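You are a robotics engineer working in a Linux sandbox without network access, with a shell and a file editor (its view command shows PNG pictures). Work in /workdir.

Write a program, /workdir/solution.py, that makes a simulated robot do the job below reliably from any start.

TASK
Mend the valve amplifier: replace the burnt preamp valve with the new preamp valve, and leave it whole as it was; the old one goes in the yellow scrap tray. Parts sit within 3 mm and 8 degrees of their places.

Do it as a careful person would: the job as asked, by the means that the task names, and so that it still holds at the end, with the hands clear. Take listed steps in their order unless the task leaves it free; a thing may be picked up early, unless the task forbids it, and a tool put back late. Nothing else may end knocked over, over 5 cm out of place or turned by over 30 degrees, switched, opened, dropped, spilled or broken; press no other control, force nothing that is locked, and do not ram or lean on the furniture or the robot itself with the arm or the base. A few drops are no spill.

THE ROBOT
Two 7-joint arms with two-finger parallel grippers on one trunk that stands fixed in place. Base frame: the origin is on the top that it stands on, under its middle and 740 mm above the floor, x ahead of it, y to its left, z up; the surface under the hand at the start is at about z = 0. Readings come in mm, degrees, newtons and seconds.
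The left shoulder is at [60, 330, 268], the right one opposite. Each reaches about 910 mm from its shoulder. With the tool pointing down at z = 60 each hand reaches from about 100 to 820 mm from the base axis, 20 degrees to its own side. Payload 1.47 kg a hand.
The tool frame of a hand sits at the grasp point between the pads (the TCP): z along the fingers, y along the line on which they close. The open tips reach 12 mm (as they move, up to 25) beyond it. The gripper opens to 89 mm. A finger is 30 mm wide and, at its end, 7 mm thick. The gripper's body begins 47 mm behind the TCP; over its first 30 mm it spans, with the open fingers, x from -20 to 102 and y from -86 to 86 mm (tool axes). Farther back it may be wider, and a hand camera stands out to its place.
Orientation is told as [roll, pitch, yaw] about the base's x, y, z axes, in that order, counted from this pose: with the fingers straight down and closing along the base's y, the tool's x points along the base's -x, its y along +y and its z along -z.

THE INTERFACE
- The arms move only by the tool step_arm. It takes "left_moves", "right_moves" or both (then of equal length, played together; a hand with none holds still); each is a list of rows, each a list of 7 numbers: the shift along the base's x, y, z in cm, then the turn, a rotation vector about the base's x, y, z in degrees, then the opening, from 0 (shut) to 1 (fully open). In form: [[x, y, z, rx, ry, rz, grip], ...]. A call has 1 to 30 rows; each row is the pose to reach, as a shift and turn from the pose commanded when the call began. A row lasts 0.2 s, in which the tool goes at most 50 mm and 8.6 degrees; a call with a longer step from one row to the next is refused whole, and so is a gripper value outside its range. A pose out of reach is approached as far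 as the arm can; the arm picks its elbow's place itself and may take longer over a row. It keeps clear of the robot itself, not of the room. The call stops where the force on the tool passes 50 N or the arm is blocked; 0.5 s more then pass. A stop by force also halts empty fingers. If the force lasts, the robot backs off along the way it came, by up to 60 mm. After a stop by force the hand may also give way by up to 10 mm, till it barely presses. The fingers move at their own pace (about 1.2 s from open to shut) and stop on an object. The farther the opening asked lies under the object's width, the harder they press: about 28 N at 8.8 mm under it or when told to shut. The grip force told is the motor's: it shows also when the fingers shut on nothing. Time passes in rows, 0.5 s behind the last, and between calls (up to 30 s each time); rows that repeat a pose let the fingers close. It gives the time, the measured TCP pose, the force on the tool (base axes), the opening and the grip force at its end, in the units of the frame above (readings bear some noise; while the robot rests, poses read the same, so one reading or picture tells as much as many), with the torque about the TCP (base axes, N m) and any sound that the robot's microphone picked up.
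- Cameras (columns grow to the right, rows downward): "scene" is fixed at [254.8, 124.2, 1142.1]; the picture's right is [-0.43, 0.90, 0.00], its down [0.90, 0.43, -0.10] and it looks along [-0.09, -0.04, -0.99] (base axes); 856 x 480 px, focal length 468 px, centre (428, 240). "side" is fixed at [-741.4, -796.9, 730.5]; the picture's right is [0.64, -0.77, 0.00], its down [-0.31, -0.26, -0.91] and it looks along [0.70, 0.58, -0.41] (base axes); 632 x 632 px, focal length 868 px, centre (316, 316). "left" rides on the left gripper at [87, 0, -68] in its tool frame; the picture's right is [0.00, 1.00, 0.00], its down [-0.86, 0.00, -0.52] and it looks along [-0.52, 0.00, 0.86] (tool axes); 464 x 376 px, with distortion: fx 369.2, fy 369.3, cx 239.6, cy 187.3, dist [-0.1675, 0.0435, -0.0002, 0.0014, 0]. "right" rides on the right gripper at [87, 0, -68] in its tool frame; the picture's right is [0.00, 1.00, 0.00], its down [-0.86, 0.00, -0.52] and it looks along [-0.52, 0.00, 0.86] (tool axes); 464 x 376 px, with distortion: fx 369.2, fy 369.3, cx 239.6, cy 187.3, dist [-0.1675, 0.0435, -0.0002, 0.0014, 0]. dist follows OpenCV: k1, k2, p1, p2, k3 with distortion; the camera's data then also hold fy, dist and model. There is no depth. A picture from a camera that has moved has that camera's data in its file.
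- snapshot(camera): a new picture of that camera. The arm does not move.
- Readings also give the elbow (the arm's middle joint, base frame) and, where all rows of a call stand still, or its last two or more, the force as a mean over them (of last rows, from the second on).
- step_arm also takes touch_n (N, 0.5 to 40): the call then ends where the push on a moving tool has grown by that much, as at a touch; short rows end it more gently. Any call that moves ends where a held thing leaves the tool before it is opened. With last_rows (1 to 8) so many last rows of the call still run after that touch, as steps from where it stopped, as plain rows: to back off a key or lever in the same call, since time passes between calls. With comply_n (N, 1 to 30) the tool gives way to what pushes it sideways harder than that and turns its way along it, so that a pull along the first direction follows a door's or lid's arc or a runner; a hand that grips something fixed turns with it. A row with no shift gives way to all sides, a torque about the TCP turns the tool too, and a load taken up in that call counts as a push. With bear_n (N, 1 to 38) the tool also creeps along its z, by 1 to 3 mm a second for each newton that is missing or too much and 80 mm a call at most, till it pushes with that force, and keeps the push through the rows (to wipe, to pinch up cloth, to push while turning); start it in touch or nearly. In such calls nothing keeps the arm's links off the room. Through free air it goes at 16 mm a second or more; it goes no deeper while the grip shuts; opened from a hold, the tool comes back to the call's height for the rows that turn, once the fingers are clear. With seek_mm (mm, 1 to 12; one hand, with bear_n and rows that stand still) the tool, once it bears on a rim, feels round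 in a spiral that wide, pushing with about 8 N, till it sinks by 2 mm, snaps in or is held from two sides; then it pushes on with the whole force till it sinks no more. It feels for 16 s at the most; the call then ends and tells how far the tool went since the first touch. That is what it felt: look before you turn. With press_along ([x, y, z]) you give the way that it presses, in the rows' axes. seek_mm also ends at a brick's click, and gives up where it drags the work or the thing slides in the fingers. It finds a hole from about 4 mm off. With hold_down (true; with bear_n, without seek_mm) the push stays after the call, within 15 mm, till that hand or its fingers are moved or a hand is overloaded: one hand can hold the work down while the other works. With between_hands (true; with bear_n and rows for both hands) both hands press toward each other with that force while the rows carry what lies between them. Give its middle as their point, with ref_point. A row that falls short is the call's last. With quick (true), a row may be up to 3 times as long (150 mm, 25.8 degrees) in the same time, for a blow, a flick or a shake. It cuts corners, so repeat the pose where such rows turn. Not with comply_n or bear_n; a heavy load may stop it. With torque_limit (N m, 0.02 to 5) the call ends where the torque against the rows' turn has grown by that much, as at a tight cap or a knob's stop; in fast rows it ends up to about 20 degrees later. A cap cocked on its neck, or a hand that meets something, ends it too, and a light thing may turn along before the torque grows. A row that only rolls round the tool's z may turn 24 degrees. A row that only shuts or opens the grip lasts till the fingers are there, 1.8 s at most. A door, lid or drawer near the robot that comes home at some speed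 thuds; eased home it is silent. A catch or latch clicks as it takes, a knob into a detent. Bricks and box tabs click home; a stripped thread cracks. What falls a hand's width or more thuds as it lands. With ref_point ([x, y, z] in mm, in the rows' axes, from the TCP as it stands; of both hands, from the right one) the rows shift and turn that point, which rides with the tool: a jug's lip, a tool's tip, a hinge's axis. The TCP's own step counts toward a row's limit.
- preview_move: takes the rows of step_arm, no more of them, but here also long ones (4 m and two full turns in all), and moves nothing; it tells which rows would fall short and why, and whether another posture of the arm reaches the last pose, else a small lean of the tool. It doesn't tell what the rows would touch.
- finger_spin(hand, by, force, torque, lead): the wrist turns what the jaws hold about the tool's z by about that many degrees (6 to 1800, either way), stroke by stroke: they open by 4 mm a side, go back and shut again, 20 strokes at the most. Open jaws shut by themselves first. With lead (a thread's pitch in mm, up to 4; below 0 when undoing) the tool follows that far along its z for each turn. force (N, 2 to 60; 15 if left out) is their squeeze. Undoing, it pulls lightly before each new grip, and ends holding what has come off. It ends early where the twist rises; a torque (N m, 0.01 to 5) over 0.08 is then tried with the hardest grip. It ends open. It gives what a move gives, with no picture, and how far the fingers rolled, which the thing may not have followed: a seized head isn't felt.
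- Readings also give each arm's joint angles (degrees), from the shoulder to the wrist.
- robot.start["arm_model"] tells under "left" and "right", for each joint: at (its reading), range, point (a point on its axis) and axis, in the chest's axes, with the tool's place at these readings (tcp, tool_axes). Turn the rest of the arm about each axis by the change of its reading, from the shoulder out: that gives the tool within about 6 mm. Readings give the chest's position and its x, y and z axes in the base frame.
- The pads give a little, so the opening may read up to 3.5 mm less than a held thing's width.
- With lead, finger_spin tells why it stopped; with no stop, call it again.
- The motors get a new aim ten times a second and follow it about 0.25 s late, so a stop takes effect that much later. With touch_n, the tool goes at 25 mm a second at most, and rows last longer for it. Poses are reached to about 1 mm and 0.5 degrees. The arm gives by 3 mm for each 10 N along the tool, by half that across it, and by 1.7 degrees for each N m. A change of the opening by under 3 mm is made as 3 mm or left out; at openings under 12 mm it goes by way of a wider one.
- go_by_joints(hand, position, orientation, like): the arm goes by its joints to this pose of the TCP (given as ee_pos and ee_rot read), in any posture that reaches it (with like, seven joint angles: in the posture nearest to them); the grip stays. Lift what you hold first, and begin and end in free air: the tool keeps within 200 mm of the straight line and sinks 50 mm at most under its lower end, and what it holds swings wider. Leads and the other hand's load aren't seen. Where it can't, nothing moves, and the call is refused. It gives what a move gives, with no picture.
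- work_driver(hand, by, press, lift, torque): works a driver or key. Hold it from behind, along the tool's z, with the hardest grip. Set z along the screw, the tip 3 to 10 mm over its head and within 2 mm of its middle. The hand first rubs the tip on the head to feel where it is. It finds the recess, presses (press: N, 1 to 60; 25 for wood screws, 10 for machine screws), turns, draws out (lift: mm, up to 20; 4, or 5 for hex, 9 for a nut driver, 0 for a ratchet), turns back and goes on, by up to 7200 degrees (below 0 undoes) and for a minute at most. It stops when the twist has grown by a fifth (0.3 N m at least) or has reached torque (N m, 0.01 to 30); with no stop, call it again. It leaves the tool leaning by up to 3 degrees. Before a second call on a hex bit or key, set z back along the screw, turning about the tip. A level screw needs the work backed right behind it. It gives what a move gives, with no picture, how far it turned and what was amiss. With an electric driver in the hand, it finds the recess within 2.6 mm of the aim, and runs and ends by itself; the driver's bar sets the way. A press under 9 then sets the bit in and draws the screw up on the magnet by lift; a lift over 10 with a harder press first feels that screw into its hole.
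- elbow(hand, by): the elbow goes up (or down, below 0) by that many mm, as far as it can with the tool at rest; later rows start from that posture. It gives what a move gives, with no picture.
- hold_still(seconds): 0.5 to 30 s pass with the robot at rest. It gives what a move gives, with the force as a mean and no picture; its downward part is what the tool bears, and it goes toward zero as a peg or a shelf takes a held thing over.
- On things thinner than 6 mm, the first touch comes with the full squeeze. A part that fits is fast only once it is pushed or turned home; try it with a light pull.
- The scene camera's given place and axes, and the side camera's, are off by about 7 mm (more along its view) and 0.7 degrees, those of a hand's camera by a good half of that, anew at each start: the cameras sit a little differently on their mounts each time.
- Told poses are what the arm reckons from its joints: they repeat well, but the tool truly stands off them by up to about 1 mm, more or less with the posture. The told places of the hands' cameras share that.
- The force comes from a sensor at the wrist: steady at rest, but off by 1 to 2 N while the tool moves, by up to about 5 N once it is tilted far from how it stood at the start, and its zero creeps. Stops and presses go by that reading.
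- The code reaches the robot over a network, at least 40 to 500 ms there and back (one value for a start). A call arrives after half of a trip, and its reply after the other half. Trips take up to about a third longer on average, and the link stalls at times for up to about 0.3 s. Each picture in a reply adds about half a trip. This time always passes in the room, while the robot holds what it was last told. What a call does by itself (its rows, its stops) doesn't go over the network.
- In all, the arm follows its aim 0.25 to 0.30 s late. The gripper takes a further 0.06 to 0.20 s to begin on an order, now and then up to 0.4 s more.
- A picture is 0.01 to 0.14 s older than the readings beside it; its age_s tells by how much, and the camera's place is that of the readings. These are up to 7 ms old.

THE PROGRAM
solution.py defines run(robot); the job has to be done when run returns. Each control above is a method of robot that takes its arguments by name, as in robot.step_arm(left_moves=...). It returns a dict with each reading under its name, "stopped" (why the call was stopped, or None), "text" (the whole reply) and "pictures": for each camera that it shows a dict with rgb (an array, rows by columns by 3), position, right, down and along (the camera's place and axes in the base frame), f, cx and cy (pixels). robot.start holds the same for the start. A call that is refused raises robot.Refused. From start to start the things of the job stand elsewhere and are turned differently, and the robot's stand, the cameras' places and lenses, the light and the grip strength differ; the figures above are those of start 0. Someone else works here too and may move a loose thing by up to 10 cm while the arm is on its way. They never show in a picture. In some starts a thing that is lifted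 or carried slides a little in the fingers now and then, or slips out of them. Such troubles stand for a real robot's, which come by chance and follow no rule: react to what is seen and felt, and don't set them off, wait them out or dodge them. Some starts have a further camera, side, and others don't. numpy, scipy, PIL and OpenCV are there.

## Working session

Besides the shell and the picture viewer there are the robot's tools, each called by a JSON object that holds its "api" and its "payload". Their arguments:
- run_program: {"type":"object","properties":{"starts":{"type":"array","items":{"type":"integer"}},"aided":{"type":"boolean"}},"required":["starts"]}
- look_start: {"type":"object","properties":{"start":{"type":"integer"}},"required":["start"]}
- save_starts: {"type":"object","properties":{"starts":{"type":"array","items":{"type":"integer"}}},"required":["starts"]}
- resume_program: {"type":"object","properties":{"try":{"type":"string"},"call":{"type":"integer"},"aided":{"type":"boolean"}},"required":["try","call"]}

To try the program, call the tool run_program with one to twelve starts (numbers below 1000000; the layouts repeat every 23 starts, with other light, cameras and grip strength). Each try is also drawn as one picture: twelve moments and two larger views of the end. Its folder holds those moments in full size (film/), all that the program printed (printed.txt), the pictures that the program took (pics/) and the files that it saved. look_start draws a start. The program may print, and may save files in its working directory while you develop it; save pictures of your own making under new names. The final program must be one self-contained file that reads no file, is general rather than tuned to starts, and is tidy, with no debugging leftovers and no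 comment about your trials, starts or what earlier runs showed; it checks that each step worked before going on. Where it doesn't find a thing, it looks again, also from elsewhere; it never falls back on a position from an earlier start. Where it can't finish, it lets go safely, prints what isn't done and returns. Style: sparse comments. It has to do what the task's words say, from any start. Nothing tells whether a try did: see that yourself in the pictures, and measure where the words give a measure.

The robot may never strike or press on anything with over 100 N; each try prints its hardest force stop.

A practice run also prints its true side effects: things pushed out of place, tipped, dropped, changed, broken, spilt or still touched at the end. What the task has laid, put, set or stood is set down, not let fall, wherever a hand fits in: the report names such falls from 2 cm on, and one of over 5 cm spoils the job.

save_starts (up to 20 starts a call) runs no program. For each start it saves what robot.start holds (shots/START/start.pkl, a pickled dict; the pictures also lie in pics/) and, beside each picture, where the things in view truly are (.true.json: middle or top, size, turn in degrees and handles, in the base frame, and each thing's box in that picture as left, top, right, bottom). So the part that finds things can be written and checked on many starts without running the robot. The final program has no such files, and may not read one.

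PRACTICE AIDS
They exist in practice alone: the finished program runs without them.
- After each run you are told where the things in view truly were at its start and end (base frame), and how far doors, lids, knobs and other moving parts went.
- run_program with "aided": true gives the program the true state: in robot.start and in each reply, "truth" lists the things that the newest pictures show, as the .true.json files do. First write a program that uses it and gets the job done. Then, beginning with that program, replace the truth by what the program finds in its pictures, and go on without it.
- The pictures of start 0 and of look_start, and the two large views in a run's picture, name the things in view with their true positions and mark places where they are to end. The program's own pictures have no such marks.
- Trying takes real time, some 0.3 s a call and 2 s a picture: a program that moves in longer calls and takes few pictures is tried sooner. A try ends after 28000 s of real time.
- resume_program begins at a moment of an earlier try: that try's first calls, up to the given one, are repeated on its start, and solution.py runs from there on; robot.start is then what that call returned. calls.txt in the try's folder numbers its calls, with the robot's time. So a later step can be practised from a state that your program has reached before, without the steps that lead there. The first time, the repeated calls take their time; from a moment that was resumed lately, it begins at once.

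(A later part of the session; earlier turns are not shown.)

View /tmp/m1.png

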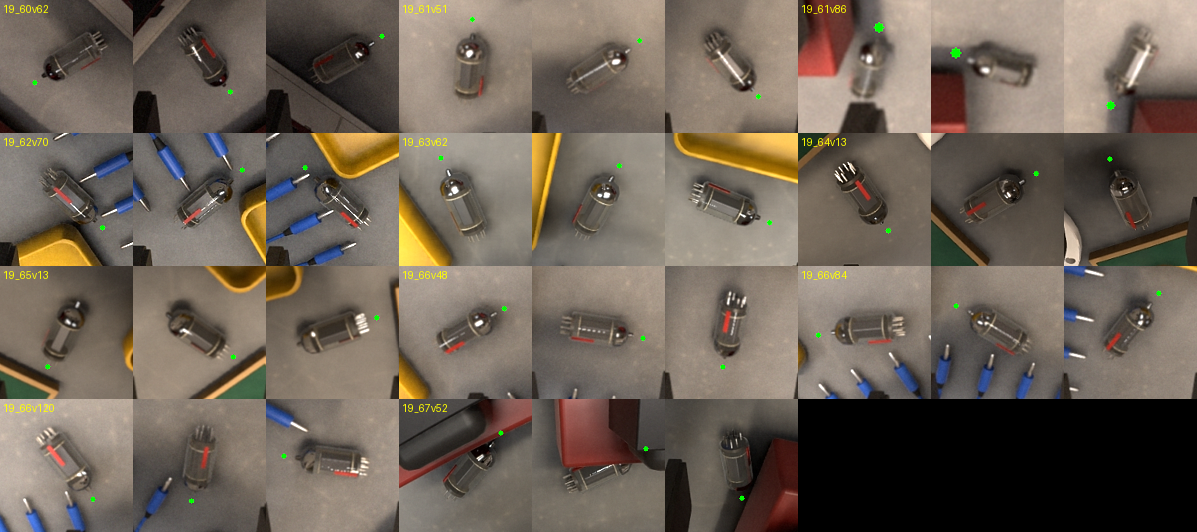

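```bash
cd /workdir/dev; ls -la; cat mk.sh; wc -l p*.py dbg.py
```

```text
total 224
drwxr-xr-x 3 agent agent  4096 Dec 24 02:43 .
drwxr-xr-x 8 agent agent  4096 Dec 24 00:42 ..
-rw-r--r-- 1 agent agent  6047 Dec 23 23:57 a1.py
-rw-r--r-- 1 agent agent   586 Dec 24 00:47 a2.py
-rw-r--r-- 1 agent agent  2999 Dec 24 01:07 a3.py
-rw-r--r-- 1 agent agent  1235 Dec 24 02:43 a4.py
-rw-r--r-- 1 agent agent  1457 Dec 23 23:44 arm.py
-rw-r--r-- 1 agent agent  2301 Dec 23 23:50 base.py
-rw-r--r-- 1 agent agent  1458 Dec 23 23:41 cam.py
-rw-r--r-- 1 agent agent  1728 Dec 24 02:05 cases.py
-rw-r--r-- 1 agent agent  2448 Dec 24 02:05 dbg.py
-rw-r--r-- 1 agent agent  2255 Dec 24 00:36 ds.py
-rw-r--r-- 1 agent agent   871 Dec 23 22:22 e1.py
-rw-r--r-- 1 agent agent  1676 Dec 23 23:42 e2.py
-rw-r--r-- 1 agent agent  1503 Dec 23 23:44 e3.py
-rw-r--r-- 1 agent agent  1110 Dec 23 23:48 e4.py
-rw-r--r-- 1 agent agent   559 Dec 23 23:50 e5.py
-rw-r--r-- 1 agent agent  2552 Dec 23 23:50 kin.py
-rw-r--r-- 1 agent agent  2390 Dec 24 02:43 labels.py
-rwxr-xr-x 1 agent agent   331 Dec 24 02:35 lg.sh
-rwxr-xr-x 1 agent agent   276 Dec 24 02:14 ls.sh
-rwxr-xr-x 1 agent agent   147 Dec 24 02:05 mk.sh
-rw-r--r-- 1 agent agent   819 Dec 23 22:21 mont.py
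drwxr-xr-x 2 agent agent  4096 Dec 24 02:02 old
-rw-r--r-- 1 agent agent  7909 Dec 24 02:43 p1_core.py
-rw-r--r-- 1 agent agent  1145 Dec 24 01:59 p1_looks.py
-rw-r--r-- 1 agent agent  7873 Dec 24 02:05 p2_view.py
-rw-r--r-- 1 agent agent  4144 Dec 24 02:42 p3_room.py
-rw-r--r-- 1 agent agent  7092 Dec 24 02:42 p3_sparts.py
-rw-r--r-- 1 agent agent  9504 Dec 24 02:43 p3_tfind.py
-rw-r--r-- 1 agent agent 13555 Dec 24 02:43 p4_job.py
-rw-r--r-- 1 agent agent 15421 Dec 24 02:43 p5_steps.py
-rw-r--r-- 1 agent agent    11 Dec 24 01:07 q.py
-rw-r--r-- 1 agent agent  5451 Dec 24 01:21 rodlab.py
-rw-r--r-- 1 agent agent   614 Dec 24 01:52 signs.py
-rw-r--r-- 1 agent agent   176 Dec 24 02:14 sub.py
-rw-r--r-- 1 agent agent   720 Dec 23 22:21 summ.py
-rw-r--r-- 1 agent agent  2130 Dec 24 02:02 t_fit.py
-rw-r--r-- 1 agent agent   785 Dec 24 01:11 t_map.py
-rw-r--r-- 1 agent agent  2636 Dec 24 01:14 train1.py
-rw-r--r-- 1 agent agent  4876 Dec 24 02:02 train2.py
#!/bin/bash
cd /workdir/dev; cat p1_*.py p2_view.py p3_*.py p4_job.py p5_steps.py dbg.py $1 > ../solution.py; python3 -m py_compile ../solution.py
  198 p1_core.py
    9 p1_looks.py
  153 p2_view.py
   88 p3_room.py
  145 p3_sparts.py
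  146 p3_tfind.py
  258 p4_job.py
  345 p5_steps.py
   42 dbg.py
 1384 total
```

```bash
cd /workdir/dev; cat p1_core.py; cat p2_view.py
```

```text
import copy
from itertools import chain, product

import cv2
import numpy as np
from scipy import ndimage
from scipy.spatial.transform import Rotation

UP = np.array([0., 0., 1.])
DOWN = np.diag([-1., 1., -1.])
OPEN = 88.9
DECK = 60.
HOVER = 42.
TALL = 800.
LIGHTER, REDDER, WARMER = np.array([[.3, .5, .2], [.7, -.7, 0], [.7, .1, -.6]])


class Trouble(Exception):
    pass


def check(good, trouble):
    if not good:
        raise Trouble(trouble)


def unit(v):
    return v / np.linalg.norm(v, axis=-1, keepdims=True)


def spin(rotvec):
    return cv2.Rodrigues(np.radians(np.asarray(rotvec, float)))[0]


def rotvec(M):
    return Rotation.from_matrix(M).as_rotvec(degrees=True)


def wrap(deg):
    return (deg + 180) % 360 - 180


def bearing(v):
    return np.degrees(np.arctan2(v[1], v[0]))


def tool(yaw, pitch=0., roll=0.):
    return spin([0, 0, yaw]) @ spin([0, pitch, 0]) @ spin([roll, 0, 0]) @ DOWN


def swing_twist(T):
    axis = np.cross(-UP, T[:, 2])
    swing = axis / max(np.linalg.norm(axis), 1e-9) * np.degrees(np.arccos(np.clip(-T[2, 2], -1, 1)))
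    return swing, bearing((spin(-swing) @ T @ DOWN)[:, 0])


class Pose:
    """A place and axes; called with points of its own frame, it gives them in the outer one."""

    def __init__(self, p=(0, 0, 0), R=np.eye(3)):
        self.p, self.R = np.array(p, float), R

    def __call__(self, points):
        return self.p + np.asarray(points, float) @ self.R.T

    def __matmul__(self, other):
        return Pose(self(other.p), self.R @ other.R)

    def inverse(self):
        return Pose(-self.p @ self.R, self.R.T)

    def moved(self, x, y, z=0., yaw=0.):
        return self @ Pose([x, y, z], spin([0, 0, yaw]))

    def gap(self, other):
        return np.linalg.norm(self.p - other.p)


class Arm:
    def __init__(self, robot, side):
        self.robot, self.side = robot, side
        start = robot.start
        model, chest = start['arm_model'][side], np.array(start['chest position'])
        self.at, self.limits = np.array(model['at']), np.array(model['range'])
        self.points, self.axes = np.array(model['point']) + chest, unit(np.array(model['axis']))
        self.tcp = np.array(model['tcp']) + chest
        self.tool_axes = Rotation.from_matrix(np.array(model['tool_axes']).T).as_matrix()
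        self.shoulder = self.points[0]
        self.grip = OPEN
        self.read(start)
        self.p, self.T = self.pos, self.rot

    def read(self, reply):
        get = lambda key: np.array(reply[f'{self.side}_{key}'], float)
        self.pos, self.force, self.moment = get('ee_pos'), get('contact_force'), get('moment')
        self.rot = tool(*get('ee_rot')[::-1])
        self.width, self.joints = float(get('grip_width')), get('joint angles')
        self.text, self.stopped = reply['text'], reply.get('stopped')

    def forward(self, q):
        M, t, points, axes = np.eye(3), np.zeros(3), [], []
        for point, axis, angle in zip(self.points, self.axes, q - self.at):
            points.append(M @ point + t)
            axes.append(M @ axis)
            Q = spin(axis * angle)
            t, M = t + M @ (point - Q @ point), M @ Q
        return M @ self.tcp + t, M @ self.tool_axes, np.array(points), np.array(axes)

    def wrist_angle(self, p, T):
        return wrap(swing_twist(T)[1] - 180 - bearing(p - self.shoulder))

    def may_reach(self, p, T, wrist_range):
        """A quick test of a pose against the length of the arm and the turn of its wrist."""
        x, y, z = (p - self.shoulder) @ T
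        return np.hypot(z - 247, np.hypot(x, y) - 76) < 645 and abs(self.wrist_angle(p, T)) < wrist_range

    def forearm(self, p, T):
        """Points under and beside the wrist and the forearm, with the elbow up."""
        wrist = p - 247 * T[:, 2]
        span, back = np.linalg.norm(self.shoulder - wrist), unit(self.shoulder - wrist)
        along = np.clip((span ** 2 + 400 ** 2 - 298 ** 2) / (2 * span), -400, 400)
        toward_elbow = along * back + np.sqrt(400 ** 2 - along ** 2) * unit(UP - back[2] * back)
        skin = np.array([[0, 0, -75], *product((-55, 55), (-55, 55), [-40])])
        return (wrist + np.linspace(0, .7, 8)[:, None, None] * toward_elbow + skin).reshape(-1, 3)

    def posture(self, p, T):
        """Elbow-up joint angles for a pose, or None."""
        sign = self.axes[0, 2]
        q = np.array([sign * bearing(p - self.shoulder), -20, 0, 130, 0, 90, -sign * self.wrist_angle(p, T)])
        for i in range(45):
            x, M, points, axes = self.forward(q)
            error = np.r_[(p - x) / 300, cv2.Rodrigues(T @ M.T)[0].ravel()]
            J = np.r_[np.cross(axes, x - points).T / 300, axes.T]
            inverse = J.T @ np.linalg.inv(J @ J.T + 1e-4 * np.eye(6))
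            relax = -np.radians(q) * [0, 0, .5, 0, .15, 0, 0] * (i < 35)
            dq = inverse @ error + (np.eye(7) - inverse @ J) @ relax
            dq *= min(1, .3 / max(abs(dq).max(), 1e-9))
            q = np.clip(q + np.degrees(dq), self.limits[:, 0] + 3, self.limits[:, 1] - 3)
        return q if np.linalg.norm(error) < 2e-3 else None

    def path(self, p0, T0, p, T, step, turn):
        """Poses along a line; the wrist turns the way that keeps it inside its range."""
        (s0, w0), (s1, _) = swing_twist(T0), swing_twist(T)
        around = wrap(bearing(p - self.shoulder) - bearing(p0 - self.shoulder))
        twist = self.wrist_angle(p, T) - self.wrist_angle(p0, T0) + around
        n = int(max(np.linalg.norm(p - p0) / step, np.hypot(twist, np.linalg.norm(s1 - s0)) / turn)) + 1
        return [(p0 + (p - p0) * k, spin(s0 + (s1 - s0) * k) @ tool(w0 + twist * k)) for k in np.arange(1, n + 1) / n]

    def rows(self, poses):
        rows, last = [], np.zeros(3)
        for p, T in poses:
            turn = rotvec(T @ self.T.T)
            last = turn - 360 * unit(turn) if np.linalg.norm(turn - last) > 200 else turn
            rows.append([*map(float, np.r_[(p - self.p) / 10, last]), self.grip / OPEN])
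        return rows

    def play(self, poses, **options):
        reply = self.robot.step_arm(**{f'{self.side}_moves': self.rows(poses)}, **options)
        self.read(reply)
        done = not self.stopped and 'out of reach' not in self.text
        p, T = poses[-1]
        self.p = p if np.linalg.norm(self.pos - p) < .8 else self.pos
        self.T = T if np.linalg.norm(rotvec(T @ self.rot.T)) < 1 else self.rot
        return done

    def follow(self, poses, **options):
        return all(self.play(poses[i:i + 22], **options) for i in range(0, len(poses), 22))

    def move(self, p=None, T=None, grip=None, step=25, rest=0, **options):
        self.grip = self.grip if grip is None else float(grip)
        poses = self.path(self.p, self.T, self.p if p is None else p, self.T if T is None else T, step, 7.5)
        return self.follow(poses + poses[-1:] * rest, **options)

    def reaches(self, poses):
        poses = poses[::-1 - len(poses) // 30][::-1]
        try:
            return 'every row is in reach' in self.robot.preview_move(**{f'{self.side}_moves': self.rows(poses)})['text']
        except self.robot.Refused:
            return False

    def raise_elbow(self):
        if abs(self.joints[2]) > 35:
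            try:
                self.read(self.robot.elbow(hand=self.side, by=120))
            except self.robot.Refused:
                pass

    def by_joints(self, p, T, q):
        angles = Rotation.from_matrix(T @ DOWN).as_euler('xyz', degrees=True)
        try:
            reply = self.robot.go_by_joints(hand=self.side, position=[*map(float, p)],
                                            orientation=[*map(float, angles)], like=[*map(float, q)])
        except self.robot.Refused:
            return False
        self.read(reply)
        done = not self.stopped and np.linalg.norm(self.pos - p) < 5
        self.p, self.T = (np.array(p, float), T) if done else (self.pos, self.rot)
        return done


def line(a, b, n=10):
    return np.linspace(np.array(a, float), np.array(b, float), n)


def frame(axis):
    """Axes, as columns, whose z is the given direction and whose y is level."""
    level = unit(np.cross(UP, axis) + [1e-9, 2e-9, 0])
    return np.c_[np.cross(level, axis), level, axis]


def circle(centre, axis, radius, n=28):
    angle = np.arange(n) * 2 * np.pi / n
    return centre + radius * np.c_[np.cos(angle), np.sin(angle)] @ frame(axis)[:, :2].T


def rectangle(half, heights, n=9):
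    """The four sides, anticlockwise from the one toward +x, each at its own height."""
    corners = np.array([[1, -1], [1, 1], [-1, 1], [-1, -1], [1, -1]]) * half
    return [line([*corners[i], z], [*corners[i + 1], z], n + 2)[1:-1] for i, z in enumerate(np.broadcast_to(heights, 4))]


def block_outline(pose, half, low, top, view, n=9):
    """What bounds a block seen from above: a side's lower edge if it faces the eye, else its upper edge."""
    eye = pose.inverse()(view.eye)[:2]
    return [pose(side) for side in rectangle(half, np.where(np.r_[eye, -eye] > np.r_[half, half], low, top), n)]


def sample(image, uv):
    flat = np.float32(uv).reshape(-1, 1, 2)
    parts = [cv2.remap(image, flat[i:i + 32000], None, cv2.INTER_LINEAR, borderMode=cv2.BORDER_CONSTANT)
             for i in range(0, len(flat), 32000)]
    return np.concatenate(parts).reshape(uv.shape[:-1] + image.shape[2:])


def tip_reach(opening):
    return np.interp(opening, [0, 20, 42, 65, OPEN], [25.3, 25.6, 24.2, 20, 12])


def hand_boxes(opening):
    """The hand as boxes (low corner, high corner) in tool axes; the first six are the fingers."""
    y, z = opening / 2, tip_reach(opening)
    finger = [([-16, y, z - 42], [16, y + 7.5, z]), ([-9, y, z - 45], [9, y + 13, z - 12]),
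              ([-21, y + 3, z - 58], [21, y + 22, z - 36])]
    links = [([-19, y + 3, z - 66], [19, y + 34, z - 52]), ([-19, 10, -68], [19, y + 46, z - 64])]
    mirror = lambda boxes: [([a[0], -b[1], a[2]], [b[0], -a[1], b[2]]) for a, b in boxes]
    body = [([-25, -55, -110], [25, 55, -47]), ([-38, -45, -300], [45, 45, -75]), ([-58, -18, -125], [0, 18, -85]),
            ([40, -20, -115], [75, 20, -85]), ([75, -16, -105], [113, 16, -68])]
    return np.array(finger + mirror(finger) + links + mirror(links) + body, float)


def box_points(low, high, step):
    axes = [np.linspace(a, b, int((b - a) / step) + 2) for a, b in zip(low, high)]
    points = np.stack(np.meshgrid(*axes), -1).reshape(-1, 3)
    return points[((points == low) | (points == high)).any(1)]


def camera_axes(picture):
    return np.array([picture[key] for key in ('right', 'down', 'along')], float).T


def light_and_hue(rgb):
    logs = np.log(np.float32(rgb) + 10)
    return logs @ np.float32(LIGHTER), logs[..., ::2] - logs[..., 1:2]


class View:
    """A hand-camera picture, taken at the tool pose p, T; mount is the camera's place and axes on the tool."""

    def __init__(self, picture, p, T, mount, opening, grey=0.):
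        self.K = np.array([[picture['f'], 0, picture['cx']], [0, picture.get('fy', picture['f']), picture['cy']], [0, 0, 1]])
        self.dist = np.array(picture.get('dist', np.zeros(5)), float)
        self.p, self.T, self.opening = p, T, opening
        self.eye, self.axes = p + T @ mount[0], T @ mount[1]
        self.rgb = cv2.GaussianBlur(np.float32(picture['rgb']), (0, 0), .7)
        self.light, self.hue = light_and_hue(self.rgb)
        self.hue -= grey
        self.clear = np.ones_like(self.light)
        for low, high in hand_boxes(opening)[:6]:
            corners = self.pixel(self.p + box_points(low, high, 15) @ self.T.T)
            cv2.fillConvexPoly(self.clear, cv2.convexHull(np.int32(corners.round())), 0)
        self.clear = cv2.erode(self.clear, np.ones((5, 5)), borderValue=0)

    def pixel(self, points):
        x, y, z = np.moveaxis((points - self.eye) @ self.axes, -1, 0)
        x, y = x / np.maximum(z, 1), y / np.maximum(z, 1)
        k1, k2, p1, p2, k3 = self.dist
        r = np.minimum(x * x + y * y, 1.2)
        scale = 1 + r * (k1 + r * (k2 + r * k3)) + 2 * (p1 * y + p2 * x)
        return np.stack([x * scale + p2 * r, y * scale + p1 * r], -1) * self.K.diagonal()[:2] + self.K[:2, 2]

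    def on_plane(self, uv, z):
        flat = cv2.undistortPoints(np.float64(uv).reshape(-1, 1, 2), self.K, self.dist)[:, 0]
        rays = np.c_[flat, np.ones(len(flat))] @ self.axes.T
        return self.eye + rays * (z - self.eye[2]) / np.minimum(rays[:, 2:], -.05)

    def mask(self, colour):
        red, blue = self.hue[..., 0], self.hue[..., 1]
        return {'red': (red > .13) & (blue > -.15), 'wood': (red > .05) & (blue < -.18) & (blue > -.5),
                'yellow': (red > .05) & (blue < -.48), 'green': red < -.25,
                'grey': (abs(red) < .09) & (abs(blue) < .14)}[colour]

    def edges(self, uv, colour, reach):
        """The strongest edge across each point of a curve; colour, if known, is what grows toward its left."""
        normals = unit(np.gradient(uv, axis=0))[:, ::-1] * [1, -1]
        steps = np.arange(-reach - 1, reach + 1.1, .5)
        across = uv[:, None] + steps[:, None] * normals[:, None]
        profile = np.sqrt(sample(self.rgb, across))
        change = profile[:, 2:] - profile[:, :-2]
        strength = np.sqrt((change ** 2).mean(-1)) if colour is None else change @ colour
        best = strength[:, 1:-1].argmax(1) + 1
        before, peak, after = (strength[np.arange(len(uv)), best + i] for i in (-1, 0, 1))
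        shift = steps[best + 1] + np.clip((after - before) / 4 / np.maximum(2 * peak - before - after, 1e-6), -.3, .3)
        seen = sample(self.clear, across[:, 2:-2]).min(1) > .5
        weight = np.clip(peak / .3 - .25, 0, 1) * (peak >= np.maximum(before, after))
        return normals, uv + shift[:, None] * normals, weight * seen, seen


def fit(views, outline, guess, spread, reaches=(7, 4, 2, 2)):
    """Pulls a model's outline onto the edges in the pictures; also tells the share of it that met an edge."""
    guess = x = np.array(guess, float)
    trace = lambda x: [(view, view.pixel(points), colour) for view in views for points, colour in outline(x, view)]
    for reach in reaches:
        found = [view.edges(uv, colour, reach) for view, uv, colour in trace(x)]
        normals, targets, weights, seen = map(np.concatenate, zip(*found))
        gaps = lambda x: ((np.concatenate([uv for _, uv, _ in trace(x)]) - targets) * normals).sum(1)
        gap, step = gaps(x), np.zeros(len(x))
        J = np.array([gaps(x + nudge) - gap for nudge in np.diag(spread) / 100]).T * 100
        for _ in range(6):
            JW = J.T * weights / (1 + (4 * (gap + J @ step) / reach) ** 2)
            step = -np.linalg.solve(JW @ J + np.eye(len(x)), JW @ gap + (x - guess) / spread)
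        x = x + step * spread
    return x, (weights * (abs(gaps(x)) < 1)).sum() / max(seen.sum(), len(seen) / 2)


def measure_mount(pictures, told):
    """Where the camera really sits on the hand, from the outline of the open fingers."""
    mean = dict(pictures[0], rgb=np.mean([np.sqrt(np.float32(picture['rgb'])) for picture in pictures], 0) ** 2)
    view = View(mean, np.zeros(3), np.eye(3), told, OPEN)
    view.clear[1:-1, 1:-1] = 1
    edges = [line([15.4, 6.9, -5], [15.4, 6.9, 8]), line([15.4, 5.3, 10.8], [15.4, 3, 10.8], 6),
             line([11, 0, 11.85], [-11, 0, 11.85]), line([-14.9, 0, 7], [-14.9, 0, -3], 6)]
    mount = lambda x: (told[0] + x[:3], spin(x[3:]) @ told[1])

    def outline(x, view):
        eye, axes = mount(x)
        return [(told[0] + ((edge + [0, OPEN / 2, 0]) * [1, side, 1] - eye) @ axes @ told[1].T, -side * LIGHTER)
                for side in (1, -1) for edge in edges]

    x, share = fit([view], outline, np.zeros(6), [8, 8, 8, .4, .4, .4], (30, 22, 15, 10, 6, 3, 2, 2))
    check(share > .7, 'the fingers are not to be seen')
    return mount(x)
```

```bash
cd /workdir/dev; cat p1_looks.py p3_room.py p3_sparts.py p3_tfind.py
```

```text
LOOKS = {
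    'new valve': (dict(busy_cap=3.5, busy_body=0.8, busy_ground=-2.7, tint=-5.8, band=-1.6, core=0.5, dark_side=-0.4, sharp_side=2.7, dark_head=4, sharp_head=4.3, dark_foot=-3.4, sharp_foot=4.4, dark_neck=1.3, sharp_neck=3.9, bias=-17.8),
                  dict(busy_cap=3.4, busy_ground=-0.6, tint=-3.5, cap=0.8, dark_side=-1.9, dark_head=3.3, sharp_head=4.8, dark_foot=0.7, sharp_foot=3.1, sharp_neck=0.5, rings=6, pip=0.9, stripe=2.8, bias=-16.1)),
    'burnt valve': (dict(tint=0.6, cap=2.4, band=-1.8, core=-0.5, sharp_side=1.2, dark_head=-2.9, sharp_head=0.7, sharp_foot=1.7, dark_neck=-2, bias=-10.9),
                    dict(cap=1.5, band=-4.2, dark_side=1.8, sharp_side=1.4, dark_head=-3.3, sharp_head=0.8, sharp_foot=0.5, dark_neck=-2.5, sharp_neck=0.6, rings=-1, pip=-0.6, pins=1.5, stripe=2.3, bias=-14.7)),
    'shield': (dict(dark_head=-3.1, sharp_head=0.5, dark_neck=-3.3, sharp_neck=0.6, hole=4.6, streak=-0.5, bias=-8),
               dict(busy_body=0.5, tint=-0.7, band=0.7, dark_side=-3.7, sharp_side=0.5, dark_foot=-1.3, sharp_foot=1.7, dark_neck=2, sharp_neck=0.4, hole=3.7, mouth=1.1, streak=2.3, bias=-9.7))}


class Room:
    """Height maps of the things on the table."""
    CELL, CORNER, SHELVES = 3., np.array([-210., -570.]), (4, 12, DECK)

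    def __init__(self):
        self.xy = self.CORNER + self.CELL * np.moveaxis(np.mgrid[:300, :480], 0, -1)
        self.things, self.top = {}, np.zeros(self.xy.shape[:2])
        self.bare = self.top > 0

    def block(self, pose, half, height):
        return height * (abs((self.xy - pose.p[:2]) @ pose.R[:2, :2]) < np.add(half, 1.5)).all(-1)

    def disc(self, centre, radius, height):
        return height * (np.linalg.norm(self.xy - centre[:2], axis=-1) < radius + 1.5)

    def put(self, name, *shapes):
        self.things[name] = np.max([0 * self.top, *shapes], 0)
        self.top = np.max(list(self.things.values()), 0)

    def cells(self, points):
        index = np.rint((points[..., :2] - self.CORNER) / self.CELL).astype(int)
        return tuple(np.moveaxis(np.clip(index, 0, np.subtract(self.top.shape, 1)), -1, 0))

    def stamp(self, part):
        points, heights = part.pose(part.points(2)), 0 * self.top
        np.maximum.at(heights, self.cells(points), points[:, 2])
        self.put(part.name, heights)

    def at(self, points):
        return self.top[self.cells(points)]

    def without(self, part):
        rest = copy.copy(self)
        rest.things = dict(self.things)
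        rest.put(part.name)
        return rest

    def widened(self, cells):
        wide = copy.copy(self)
        wide.top = ndimage.maximum_filter(self.top, 2 * cells + 1)
        return wide

    def depth(self, points):
        return (self.at(points) - points[..., 2]).max(-1)

    def in_sight(self, eye, points):
        steps = np.arange(12, 230, 12)[:, None]
        return self.depth(points[..., None, :] + unit(eye - points)[..., None, :] * steps) < 0

    def spread(self, view, image, z):
        """A picture laid out on the level z, and where it shows that level."""
        uv = view.pixel(np.dstack([self.xy, np.full(self.top.shape, z)]))
        seen = sample(view.clear, uv)
        return sample(np.float32(image), uv) * seen, seen

    def match(self, views, colour, z, half, within=True):
        """The rectangle that holds the most of a colour, with the least of it round about."""
        shown, seen = np.sum([self.spread(view, view.mask(colour), z) for view in views], 0)
        shown = shown / np.maximum(seen, 1) * within
        n = int(np.hypot(*half) / self.CELL) + 8
        offsets = self.CELL * np.moveaxis(np.mgrid[-n:n + 1, -n:n + 1], 0, -1)
        best = -1, None
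        for yaw in range(-90, 90, 4):
            beyond = (abs(offsets @ spin([0, 0, yaw])[:2, :2]) - half).max(-1)
            inner = np.clip(.5 - beyond / self.CELL, 0, 1)
            outer = (beyond < 15) - inner
            score = cv2.filter2D(shown, -1, inner / inner.sum() - .3 * outer / outer.sum())
            if score.max() > best[0]:
                best = score.max(), Pose().moved(*self.xy.reshape(-1, 2)[score.argmax()], 0, yaw)
        return best

    def scan(self, views, shoulder):
        """Marks the bare table, and as a steep mound whatever is large and paper white."""
        level = np.median([view.light[view.mask('grey')] for view in views][0])
        bare, paper = np.zeros((2,) + self.top.shape, bool)
        for view in views:
            calm = np.hypot(*np.gradient(cv2.GaussianBlur(view.light, (0, 0), 1))) < .035
            bare |= self.spread(view, view.mask('grey') & calm & (abs(view.light - level) < .45), 0)[0] > .9
            paper |= self.spread(view, view.light > level + .5, 0)[0] > .5
        self.bare = ndimage.binary_closing(bare, iterations=1)
        paper &= ~self.bare & (self.xy[..., 0] > shoulder[0] + 180) & (self.top == 0)
        labels, count = ndimage.label(ndimage.binary_opening(paper))
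        sheets = np.zeros(self.top.shape, np.uint8)
        for label in np.flatnonzero(np.bincount(labels.ravel())[1:] > 400) + 1:
            cv2.fillConvexPoly(sheets, cv2.convexHull(np.int32(np.argwhere(labels == label)[:, ::-1])), 1)
        self.put('leaflet', np.minimum(ndimage.distance_transform_edt(sheets) * self.CELL * 3, 280))


class Part:
    """A thing of the job; its pose is that of the middle of its foot, with z toward its head."""
    # How far it may be off (mm along, degrees about x, y, z): where it rests, once gripped, after a carry, at home.
    RESTING, GRIPPED, CARRIED, SEATED = [3, 3, 0, 0, 0, 0], [2, .3, 0, 0, 0, 0], [1.5, .3, 3, 1, 4, 0], [.4, .4, 4, 0, 0, 0]

    def __init__(self, name, width, boxes):
        self.name, self.width, self.boxes = name, width, np.array(boxes, float)
        self.length = self.boxes[..., 2].max()
        self.pose, self.lost, self.marked = Pose(), False, False

    def points(self, step, margin=0):
        return np.concatenate([box_points(low - margin, high + margin, step) for low, high in self.boxes])

    def middle(self):
        return self.pose([0, 0, self.length / 2])

    def upright(self):
        return self.pose.R[2, 2] > .985

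    def refit(self, views, spread, pivot=None, reaches=(7, 4, 2, 2)):
        """The pose that fits the views, free by spread in the pivot's axes, and the share of the outline that shows."""
        pivot = pivot or self.pose.moved(0, 0, self.length)
        pose = lambda x: pivot @ Pose(x[:3], spin(x[3:])) @ pivot.inverse() @ self.pose
        x, share = fit(views, lambda x, view: self.outline(pose(x), view), np.zeros(6), np.add(spread, .01), reaches)
        log('refit', self.name, len(views), x, share)
        return pose(x), share


class Amplifier(Part):
    """Its frame lies on the table under the middle socket, x toward the back, y toward the preamp socket."""
    HALF, BACK, SOCKET = (70.5, 139.5), 29.5, 56

    def __init__(self):
        super().__init__('amplifier', 141, [([-41, -139.5, 0], [100, 139.5, DECK])])

    def outline(self, pose, view):
        chassis = block_outline(pose.moved(self.BACK, 0), self.HALF, [0, 0, DECK, 0], DECK, view, 14)
        return [(side, REDDER) for side in chassis] + [(pose(circle([71.5, -7.7, 111.4], UP, 13.9)), LIGHTER)]

    def heights(self, room):
        at = self.pose.moved
        blocks = [(self.BACK, 0, self.HALF, DECK), (-48, 19, (9, 36), 45), (71.5, 80, (23, 36), 119), (72, -88, (21, 27), 112)]
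        discs = [(71.5, -7.7, 14, 112), (0, 101, 4, 80), (0, -101, 4, 80),
                 (0, 0, 3, 136), (0, 0, 10, 131), (0, -56, 3, 128), (0, -56, 10, 123)]
        return ([room.block(at(x, y), half, z) for x, y, half, z in blocks]
                + [room.disc(at(x, y).p, radius, z) for x, y, radius, z in discs])


class Socket(Part):
    def __init__(self):
        super().__init__('socket', 23, [([-11, -11, 0], [11, 11, 8.3])])
        self.empty = False

    def outline(self, pose, view):
        mark = [(pose.moved(-19, 0)(side), LIGHTER) for side in rectangle((4, 1.5), .3, 5)]
        rims = [(pose(circle(UP * self.length, UP, radius)), side * LIGHTER) for radius, side in ((11.3, 1), (6.3, -1))]
        return mark + rims * self.empty


class Cage(Part):
    ROOF, GRIP, PUSH = 87, 116, 22
    RESTING, GRIPPED, CARRIED, SEATED = [3, 3, 0, 0, 0, 4], [2, .3, 0, 0, 0, 1], [1.5, .3, 3, 1, 4, 8], [.4, .4, 4, 0, 0, 2]

    def __init__(self):
        super().__init__('cage', 12, [([-33, -92, 0], [33, 92, self.ROOF]), ([-14, -111, 0], [14, 111, 4]),
                                      ([-6, -25, self.ROOF], [6, 25, 110])])

    def outline(self, pose, view):
        handle = block_outline(pose, (6, 25), self.ROOF + .5, 109.3, view)
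        return [(side, WARMER) for side in handle] + [(pose(side), None) for side in rectangle((32.8, 92), self.ROOF, 16)]

    def grasps(self):
        return [(0, self.pose([0, 0, self.GRIP]), self.pose.R @ tool(90))]


class Rod(Part):
    """A round part whose straight shank ends at the height top; base is the radius that it stands on."""

    def __init__(self, name, width, length, top, shank, base):
        super().__init__(name, width, [([-width / 2, -width / 2, 0], [width / 2, width / 2, length])])
        self.top, self.shank, self.base = top, shank, base
        self.domed, self.looks = top < length, LOOKS[name]

    def grasps(self):
        """Cost, place and axes of the tool; it is cheap to hold a rod so that it can be stood up."""
        options, shank = [], self.pose(np.arange(10, self.length - 12)[:, None] * UP)
        corners = np.concatenate([box_points(low, high, 300) for low, high in hand_boxes(self.width + 14)])
        for lean, yaw in product((0, -12, -24, -36, -46, -60, -75, -90, 15, 30, 45, 58, 68, 90), range(0, 360, 15)):
            T = self.pose.R @ tool(yaw, lean)
            tilt = np.degrees(np.arccos(np.clip(-T[2, 2], -1, 1)))
            if tilt > 50 or abs(T[2, 1]) > .45:
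                continue
            cost = np.hypot(lean, tilt) + 40 * abs(T[2, 1]) + self.marked * min(abs(yaw - 180) / 10, 6)
            for down, back in product((20, 31), (14, 17, 20, 23, 26, 29)):
                p = self.pose([0, 0, self.length - down]) - T[:, 2] * back
                x, _, z = ((shank - p) @ T).T
                covered = ((abs(x) < 14) & (z < 23) & (z > -10)).sum()
                stands = (self.pose.inverse() @ Pose(p, T))(corners)[:, 2].min() > 4
                if covered >= 12:
                    options.append((cost + 100 * (not stands) + down / 4 + back / 2 + max(18 - covered, 0), p, T))
        return options


class Shield(Rod):
    GRIP, PUSH = 51, 17

    def __init__(self):
        super().__init__('shield', 26, 57, 57, 57, 13)

    def outline(self, pose, view):
        return [(pose(circle(UP * self.length, UP, radius)), colour) for radius, colour in ((13.1, None), (5.5, -LIGHTER))]


class Valve(Rod):
    """Once it is marked, its x axis points to the red stripe."""
    GRIP, PUSH, SKIN = 48, 15, 10.7
    GRIPPED, CARRIED, SEATED = [2, 0, 0, 0, 0, 6], [0, 0, 3, 0, 0, 6], [0, 0, 4, 0, 0, 6]

    def __init__(self, name):
        super().__init__(name, 21, 54, 39.5, 32, 6)

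    def outline(self, pose, view):
        stripe = pose @ Pose([self.SKIN, 0, 16], spin([0, 90, 0]))
        return [(stripe(side), REDDER) for side in rectangle((8.5, 1.25), 0, 6)]

    def find_stripe(self, views, room):
        """Turns the pose toward the narrow red ridge on the glass, if the views show one."""
        normals = circle(0, UP, 1, 180) @ frame(UP)
        skin = self.pose(self.SKIN * normals[:, None] + np.linspace(11, 21, 6)[:, None] * UP)
        ridges = []
        for view in views:
            uv = view.pixel(skin)
            red = sample(np.float32(view.hue[..., 0]), uv)
            ridge = np.median(red - np.maximum(np.roll(red, 8, 0), np.roll(red, -8, 0)), 1)
            facing = normals @ self.pose.R.T @ unit(view.eye - self.middle())
            seen = (sample(view.clear, uv).min(1) > .5) & room.in_sight(view.eye, skin[:, 2])
            ridges.append(ndimage.gaussian_filter1d(ridge, 1.5, mode='wrap') * seen * np.clip(5 * facing, 0, 1))
        turn = np.max(ridges, 0).argmax()
        log('stripe', np.max(ridges, 1), 2 * turn)
        self.marked = np.max(ridges) > .15
        if self.marked:
            self.pose = self.pose.moved(0, 0, 0, 2 * turn)
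        return self.marked


class Finder:
    """Scores guesses at a rod's pose by how its shape shows in some views.

    A guess is a row: x and y of the top of the shank, the level that the rod rests on, its bearing and its tilt."""

    def __init__(self, rod, views, room, near):
        self.rod, self.views, self.room, self.near = rod, views, room.without(rod), near
        self.props = self.room.widened(4)
        self.cues, self.bustle = [], []
        for view in views:
            scale = view.K[0, 0] / np.linalg.norm(view.eye - near)
            light = cv2.GaussianBlur(view.light, (0, 0), np.sqrt(max((.7 * scale) ** 2 - .5, .1)))
            slope = np.hypot(*np.gradient(light)) * scale
            self.cues.append(np.float32(np.dstack([light, slope / (slope + .045), view.hue])))
            plain = np.maximum(1 - np.linalg.norm(view.hue, axis=-1) / .4, 0)
            self.bustle.append(cv2.GaussianBlur(np.float32(self.cues[-1][..., 1] * plain), (0, 0), 7 * scale))

    def poses(self, guesses):
        rod = self.rod
        x, y, level, yaw, tilt = guesses.T
        cos, sin, yaw = np.cos(np.radians(tilt)), np.sin(np.radians(tilt)), np.radians(yaw)
        rise = np.max([rod.top * cos + rod.base * sin, rod.shank * cos + rod.width / 2 * sin], 0)
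        return np.c_[x, y, level + rise], np.c_[sin * np.cos(yaw), sin * np.sin(yaw), cos]

    def pose(self, guess):
        (head,), (axis,) = self.poses(guess[None])
        return Pose(head, frame(axis)).moved(0, 0, -self.rod.top)

    def guess(self, pose):
        head, axis = pose([0, 0, self.rod.top]), pose.R[:, 2]
        guess = np.array([[*head[:2], 0, bearing(axis), np.degrees(np.arccos(np.clip(axis[2], -1, 1)))]])
        guess[0, 4] = 0 if guess[0, 4] < 10 else 90 if guess[0, 4] > 82 else guess[0, 4]
        guess[0, 2] = head[2] - self.poses(guess)[0][0, 2]
        return guess

    def traits(self, view, cues, heads, axes):
        radius, shank, dome = self.rod.width / 2, self.rod.shank, self.rod.domed
        rays = unit(view.eye - heads)
        facing = (axes * rays).sum(1, keepdims=True)
        across = unit(np.cross(axes, rays) + 1e-6)
        head, foot, right, ahead = (view.pixel(heads + offset) @ [[1], [1j]] for offset in
                                    (0, -shank * axes, radius * across, radius * np.cross(rays, across)))
        shrink = 1 / (1 + facing * shank / np.linalg.norm(view.eye - heads, axis=1, keepdims=True)) - 1

        def probe(down, x, y, image=cues):
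            """The cues at a share of the way down the shank, and x, y radii to its side and toward its head."""
            z = head + (foot - head) * down + (1 + shrink * down) * ((right - head) * x + (ahead - head) * y)
            return sample(image, np.stack([z.real, z.imag], -1))

        def rims(gap):
            x, y = np.cos(np.linspace(.45, 2.7, 5)), np.sin(np.linspace(.45, 2.7, 5))
            return dict(side=probe(np.repeat([.1, .37, .63, .9], 2), np.tile([1, -1], 4) * (1 + gap), 0),
                        head=probe(0, x * (1 + gap), y * (np.maximum(abs(facing), dome) + gap)),
                        foot=probe(1, x * (1 + gap), -y * (abs(facing) + gap)), neck=probe(0, x * .85, -y * (facing + gap)))

        def front(down, x, depth=1., shift=0.):
            return probe(down, x, shift - facing * np.sqrt(depth ** 2 - x ** 2))

        def end(down, size):
            return probe(down, size * around[0], size * around[1] * abs(facing))[..., 0]

        def comb(down):
            """How much more the light changes across the axis than along it."""
            light = probe(np.repeat([down - .05, down + .05], 9), np.tile(np.linspace(-.6, .6, 9), 2), 0)[..., 0].reshape(-1, 2, 9)
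            return np.tanh((abs(np.diff(light, axis=2)).mean(1) - abs(np.diff(light, axis=1))[:, 0, 1:]) / .1)

        inner, outer, three = rims(-.26), rims(.28), np.array([-.45, 0, .45])
        around = np.cos(np.arange(6) * np.pi / 3), np.sin(np.arange(6) * np.pi / 3)
        cap = probe(0, .38 * around[0], .38 * around[1] + .25 * dome * (1 - abs(facing)))
        body = front(np.repeat([.25, .5, .7], 3), np.tile(three, 3))
        outside = np.concatenate([outer['side'], outer['head'], outer['foot']], 1)
        ground = np.median(outside[..., 0], 1)[:, None]
        found = dict(busy_cap=np.c_[cap[..., 1], inner['head'][..., 1]], busy_body=body[..., 1], busy_ground=outside[..., 1],
                     tint=np.minimum(np.linalg.norm(np.concatenate([cap, body], 1)[..., 2:], axis=-1) / .4, 1),
                     cap=np.tanh((cap[..., 0] - ground) / .4), band=np.tanh((body[:, :3, 0] - ground) / .4),
                     core=np.tanh((body[:, 3:, 0] - ground) / .4))
        for name in inner:
            change = outer[name] - inner[name]
            found['dark_' + name] = np.tanh(change[..., 0] / .25)
            found['sharp_' + name] = np.tanh(abs(change[..., 0]) / .25 + abs(change[..., 2:]).sum(-1) / .25)
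        sideways = np.clip(2.5 - 3 * abs(facing), 0, 1)
        if dome:
            rings = [front(np.repeat([.11, .84], 3), np.tile(three, 2), .86, shift)[..., 0] for shift in (0, -.2, .2)]
            pip = probe(-.37, np.array([0, -.55, .55]), 0)
            red = probe(np.repeat([.6, .8], 11), np.tile(np.linspace(-1.25, 1.25, 11), 2), 0)[..., 2].reshape(-1, 2, 11).mean(1)
            found.update(rings=np.tanh((rings[0] - (rings[1] + rings[2]) / 2) / .08),
                         pip=np.tanh((pip[:, 1:, 0].min(1, keepdims=True) - pip[:, :1, 0]) / .15) * sideways,
                         pins=comb(1.13) * sideways, comb_cap=comb(-.14) * sideways, busy_pins=probe(1.13, three, 0)[..., 1] * sideways,
                         busy_pip=(pip[:, :1, 1] - pip[:, 1:, 1]) * sideways, busy_beyond=probe(1.37, three, 0)[..., 1] * sideways,
                         dark_plate=np.tanh((front(.02, three)[..., 0] - front(-.1, three)[..., 0]) / .3) * sideways,
                         bright_pins=np.tanh((probe(1.13, three, 0)[..., 0] - probe(.94, three, 0)[..., 0]) / .3) * sideways,
                         stripe=np.tanh((red[:, 1:-1] - np.maximum(red[:, 2:], red[:, :-2])).max(1, keepdims=True) / .15))
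        else:
            found.update(hole=np.tanh((end(0, .72) - end(0, .15) - .2) / .4) * np.clip(3 * facing - .3, 0, 1),
                         mouth=np.tanh((end(1, 1.1) - end(1, .65)) / .3) * np.clip(-3 * facing - .3, 0, 1),
                         streak=np.tanh((body[..., 0].reshape(-1, 3, 3).max(2) - inner['side'][..., 0].mean(1)[:, None]) / .5))
        seen = probe(np.array([0, 0, 0, 1]), np.array([-1, 0, 1, 0]), np.array([0, 1, 0, 0]), view.clear).min(1) > .5
        return {name: values.mean(1) for name, values in found.items()}, seen & self.room.in_sight(view.eye, heads + 4 * UP)

    def mean_traits(self, guesses):
        found = [self.traits(view, cues, *self.poses(guesses)) for view, cues in zip(self.views, self.cues)]
        count = sum(seen for _, seen in found)
        return {name: sum(traits[name] * seen for traits, seen in found) / np.maximum(count, 1) for name in found[0][0]}, count

    def score(self, guesses):
        traits, count = self.mean_traits(guesses)
        heads, axes = self.poses(guesses)
        level, tilt = guesses[:, 2], guesses[:, 4]
        score = np.where(tilt == 0, *(sum(weight * traits.get(name, 1) for name, weight in looks.items()) for looks in self.rod.looks))
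        sunk = self.room.depth(heads[:, None] - axes[:, None] * self.rod.shank * [[0], [.5], [1]]) + 2
        unpropped = (tilt < 32) | (self.props.at(heads) < level + 8)
        return (np.minimum(score, score * np.sqrt(count / len(self.views))) - 9 * (count == 0)
                - np.clip(sunk / 6, 0, 5) - (tilt % 90 > 0) * (.7 + 4 * unpropped))

    def seeds(self, radius):
        xy = self.room.xy[np.linalg.norm(self.room.xy - self.near[:2], axis=-1) < radius]
        top, seeds = self.room.at(xy), []
        places = np.r_[np.c_[xy, 0 * top][top < 30], np.c_[xy, top][np.isin(top, self.room.SHELVES)]]
        for tilt, turns in ((0, 1), (45, 10), (72, 14), (90, 20)):
            guesses = np.c_[places, np.full((len(places), 2), [0, tilt])]
            heads = self.poses(guesses)[0]
            seen = [sample(view.clear, view.pixel(heads)) * self.room.in_sight(view.eye, heads + 4 * UP) for view in self.views]
            busy = sum(sample(image, view.pixel(heads)) * share for view, image, share in zip(self.views, self.bustle, seen))
            best = np.argsort(-busy / np.maximum(sum(seen), 1))[:900]
            seeds += [guesses[best] + [0, 0, 0, yaw, 0] for yaw in np.arange(turns) * 360 / turns]
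        return np.concatenate(seeds)

    def refine(self, guesses, rounds=6, step=2.):
        """The best guesses after some rounds of trying out their neighbours, and their scores."""
        random = np.random.default_rng(0)
        for i in range(rounds):
            guesses = guesses[:max(120 >> i, 6)]
            nudges = random.normal(size=(len(guesses), 40, 5)) * [1, 1, 0, 4, 4] * step * .7 ** i
            nudges[:, 0] = 0
            nudges[..., 4] *= guesses[:, 4:] % 90 > 0
            tried = guesses[:, None] + nudges
            scores = self.score(tried.reshape(-1, 5)).reshape(len(guesses), -1)
            order = np.argsort(-scores.max(1))
            guesses, scores = tried[order, scores.argmax(1)[order]], scores.max(1)[order]
        return guesses, scores

    def search(self, radius):
        seeds = self.seeds(radius)
        return self.refine(seeds[np.argsort(-self.score(seeds))])
```

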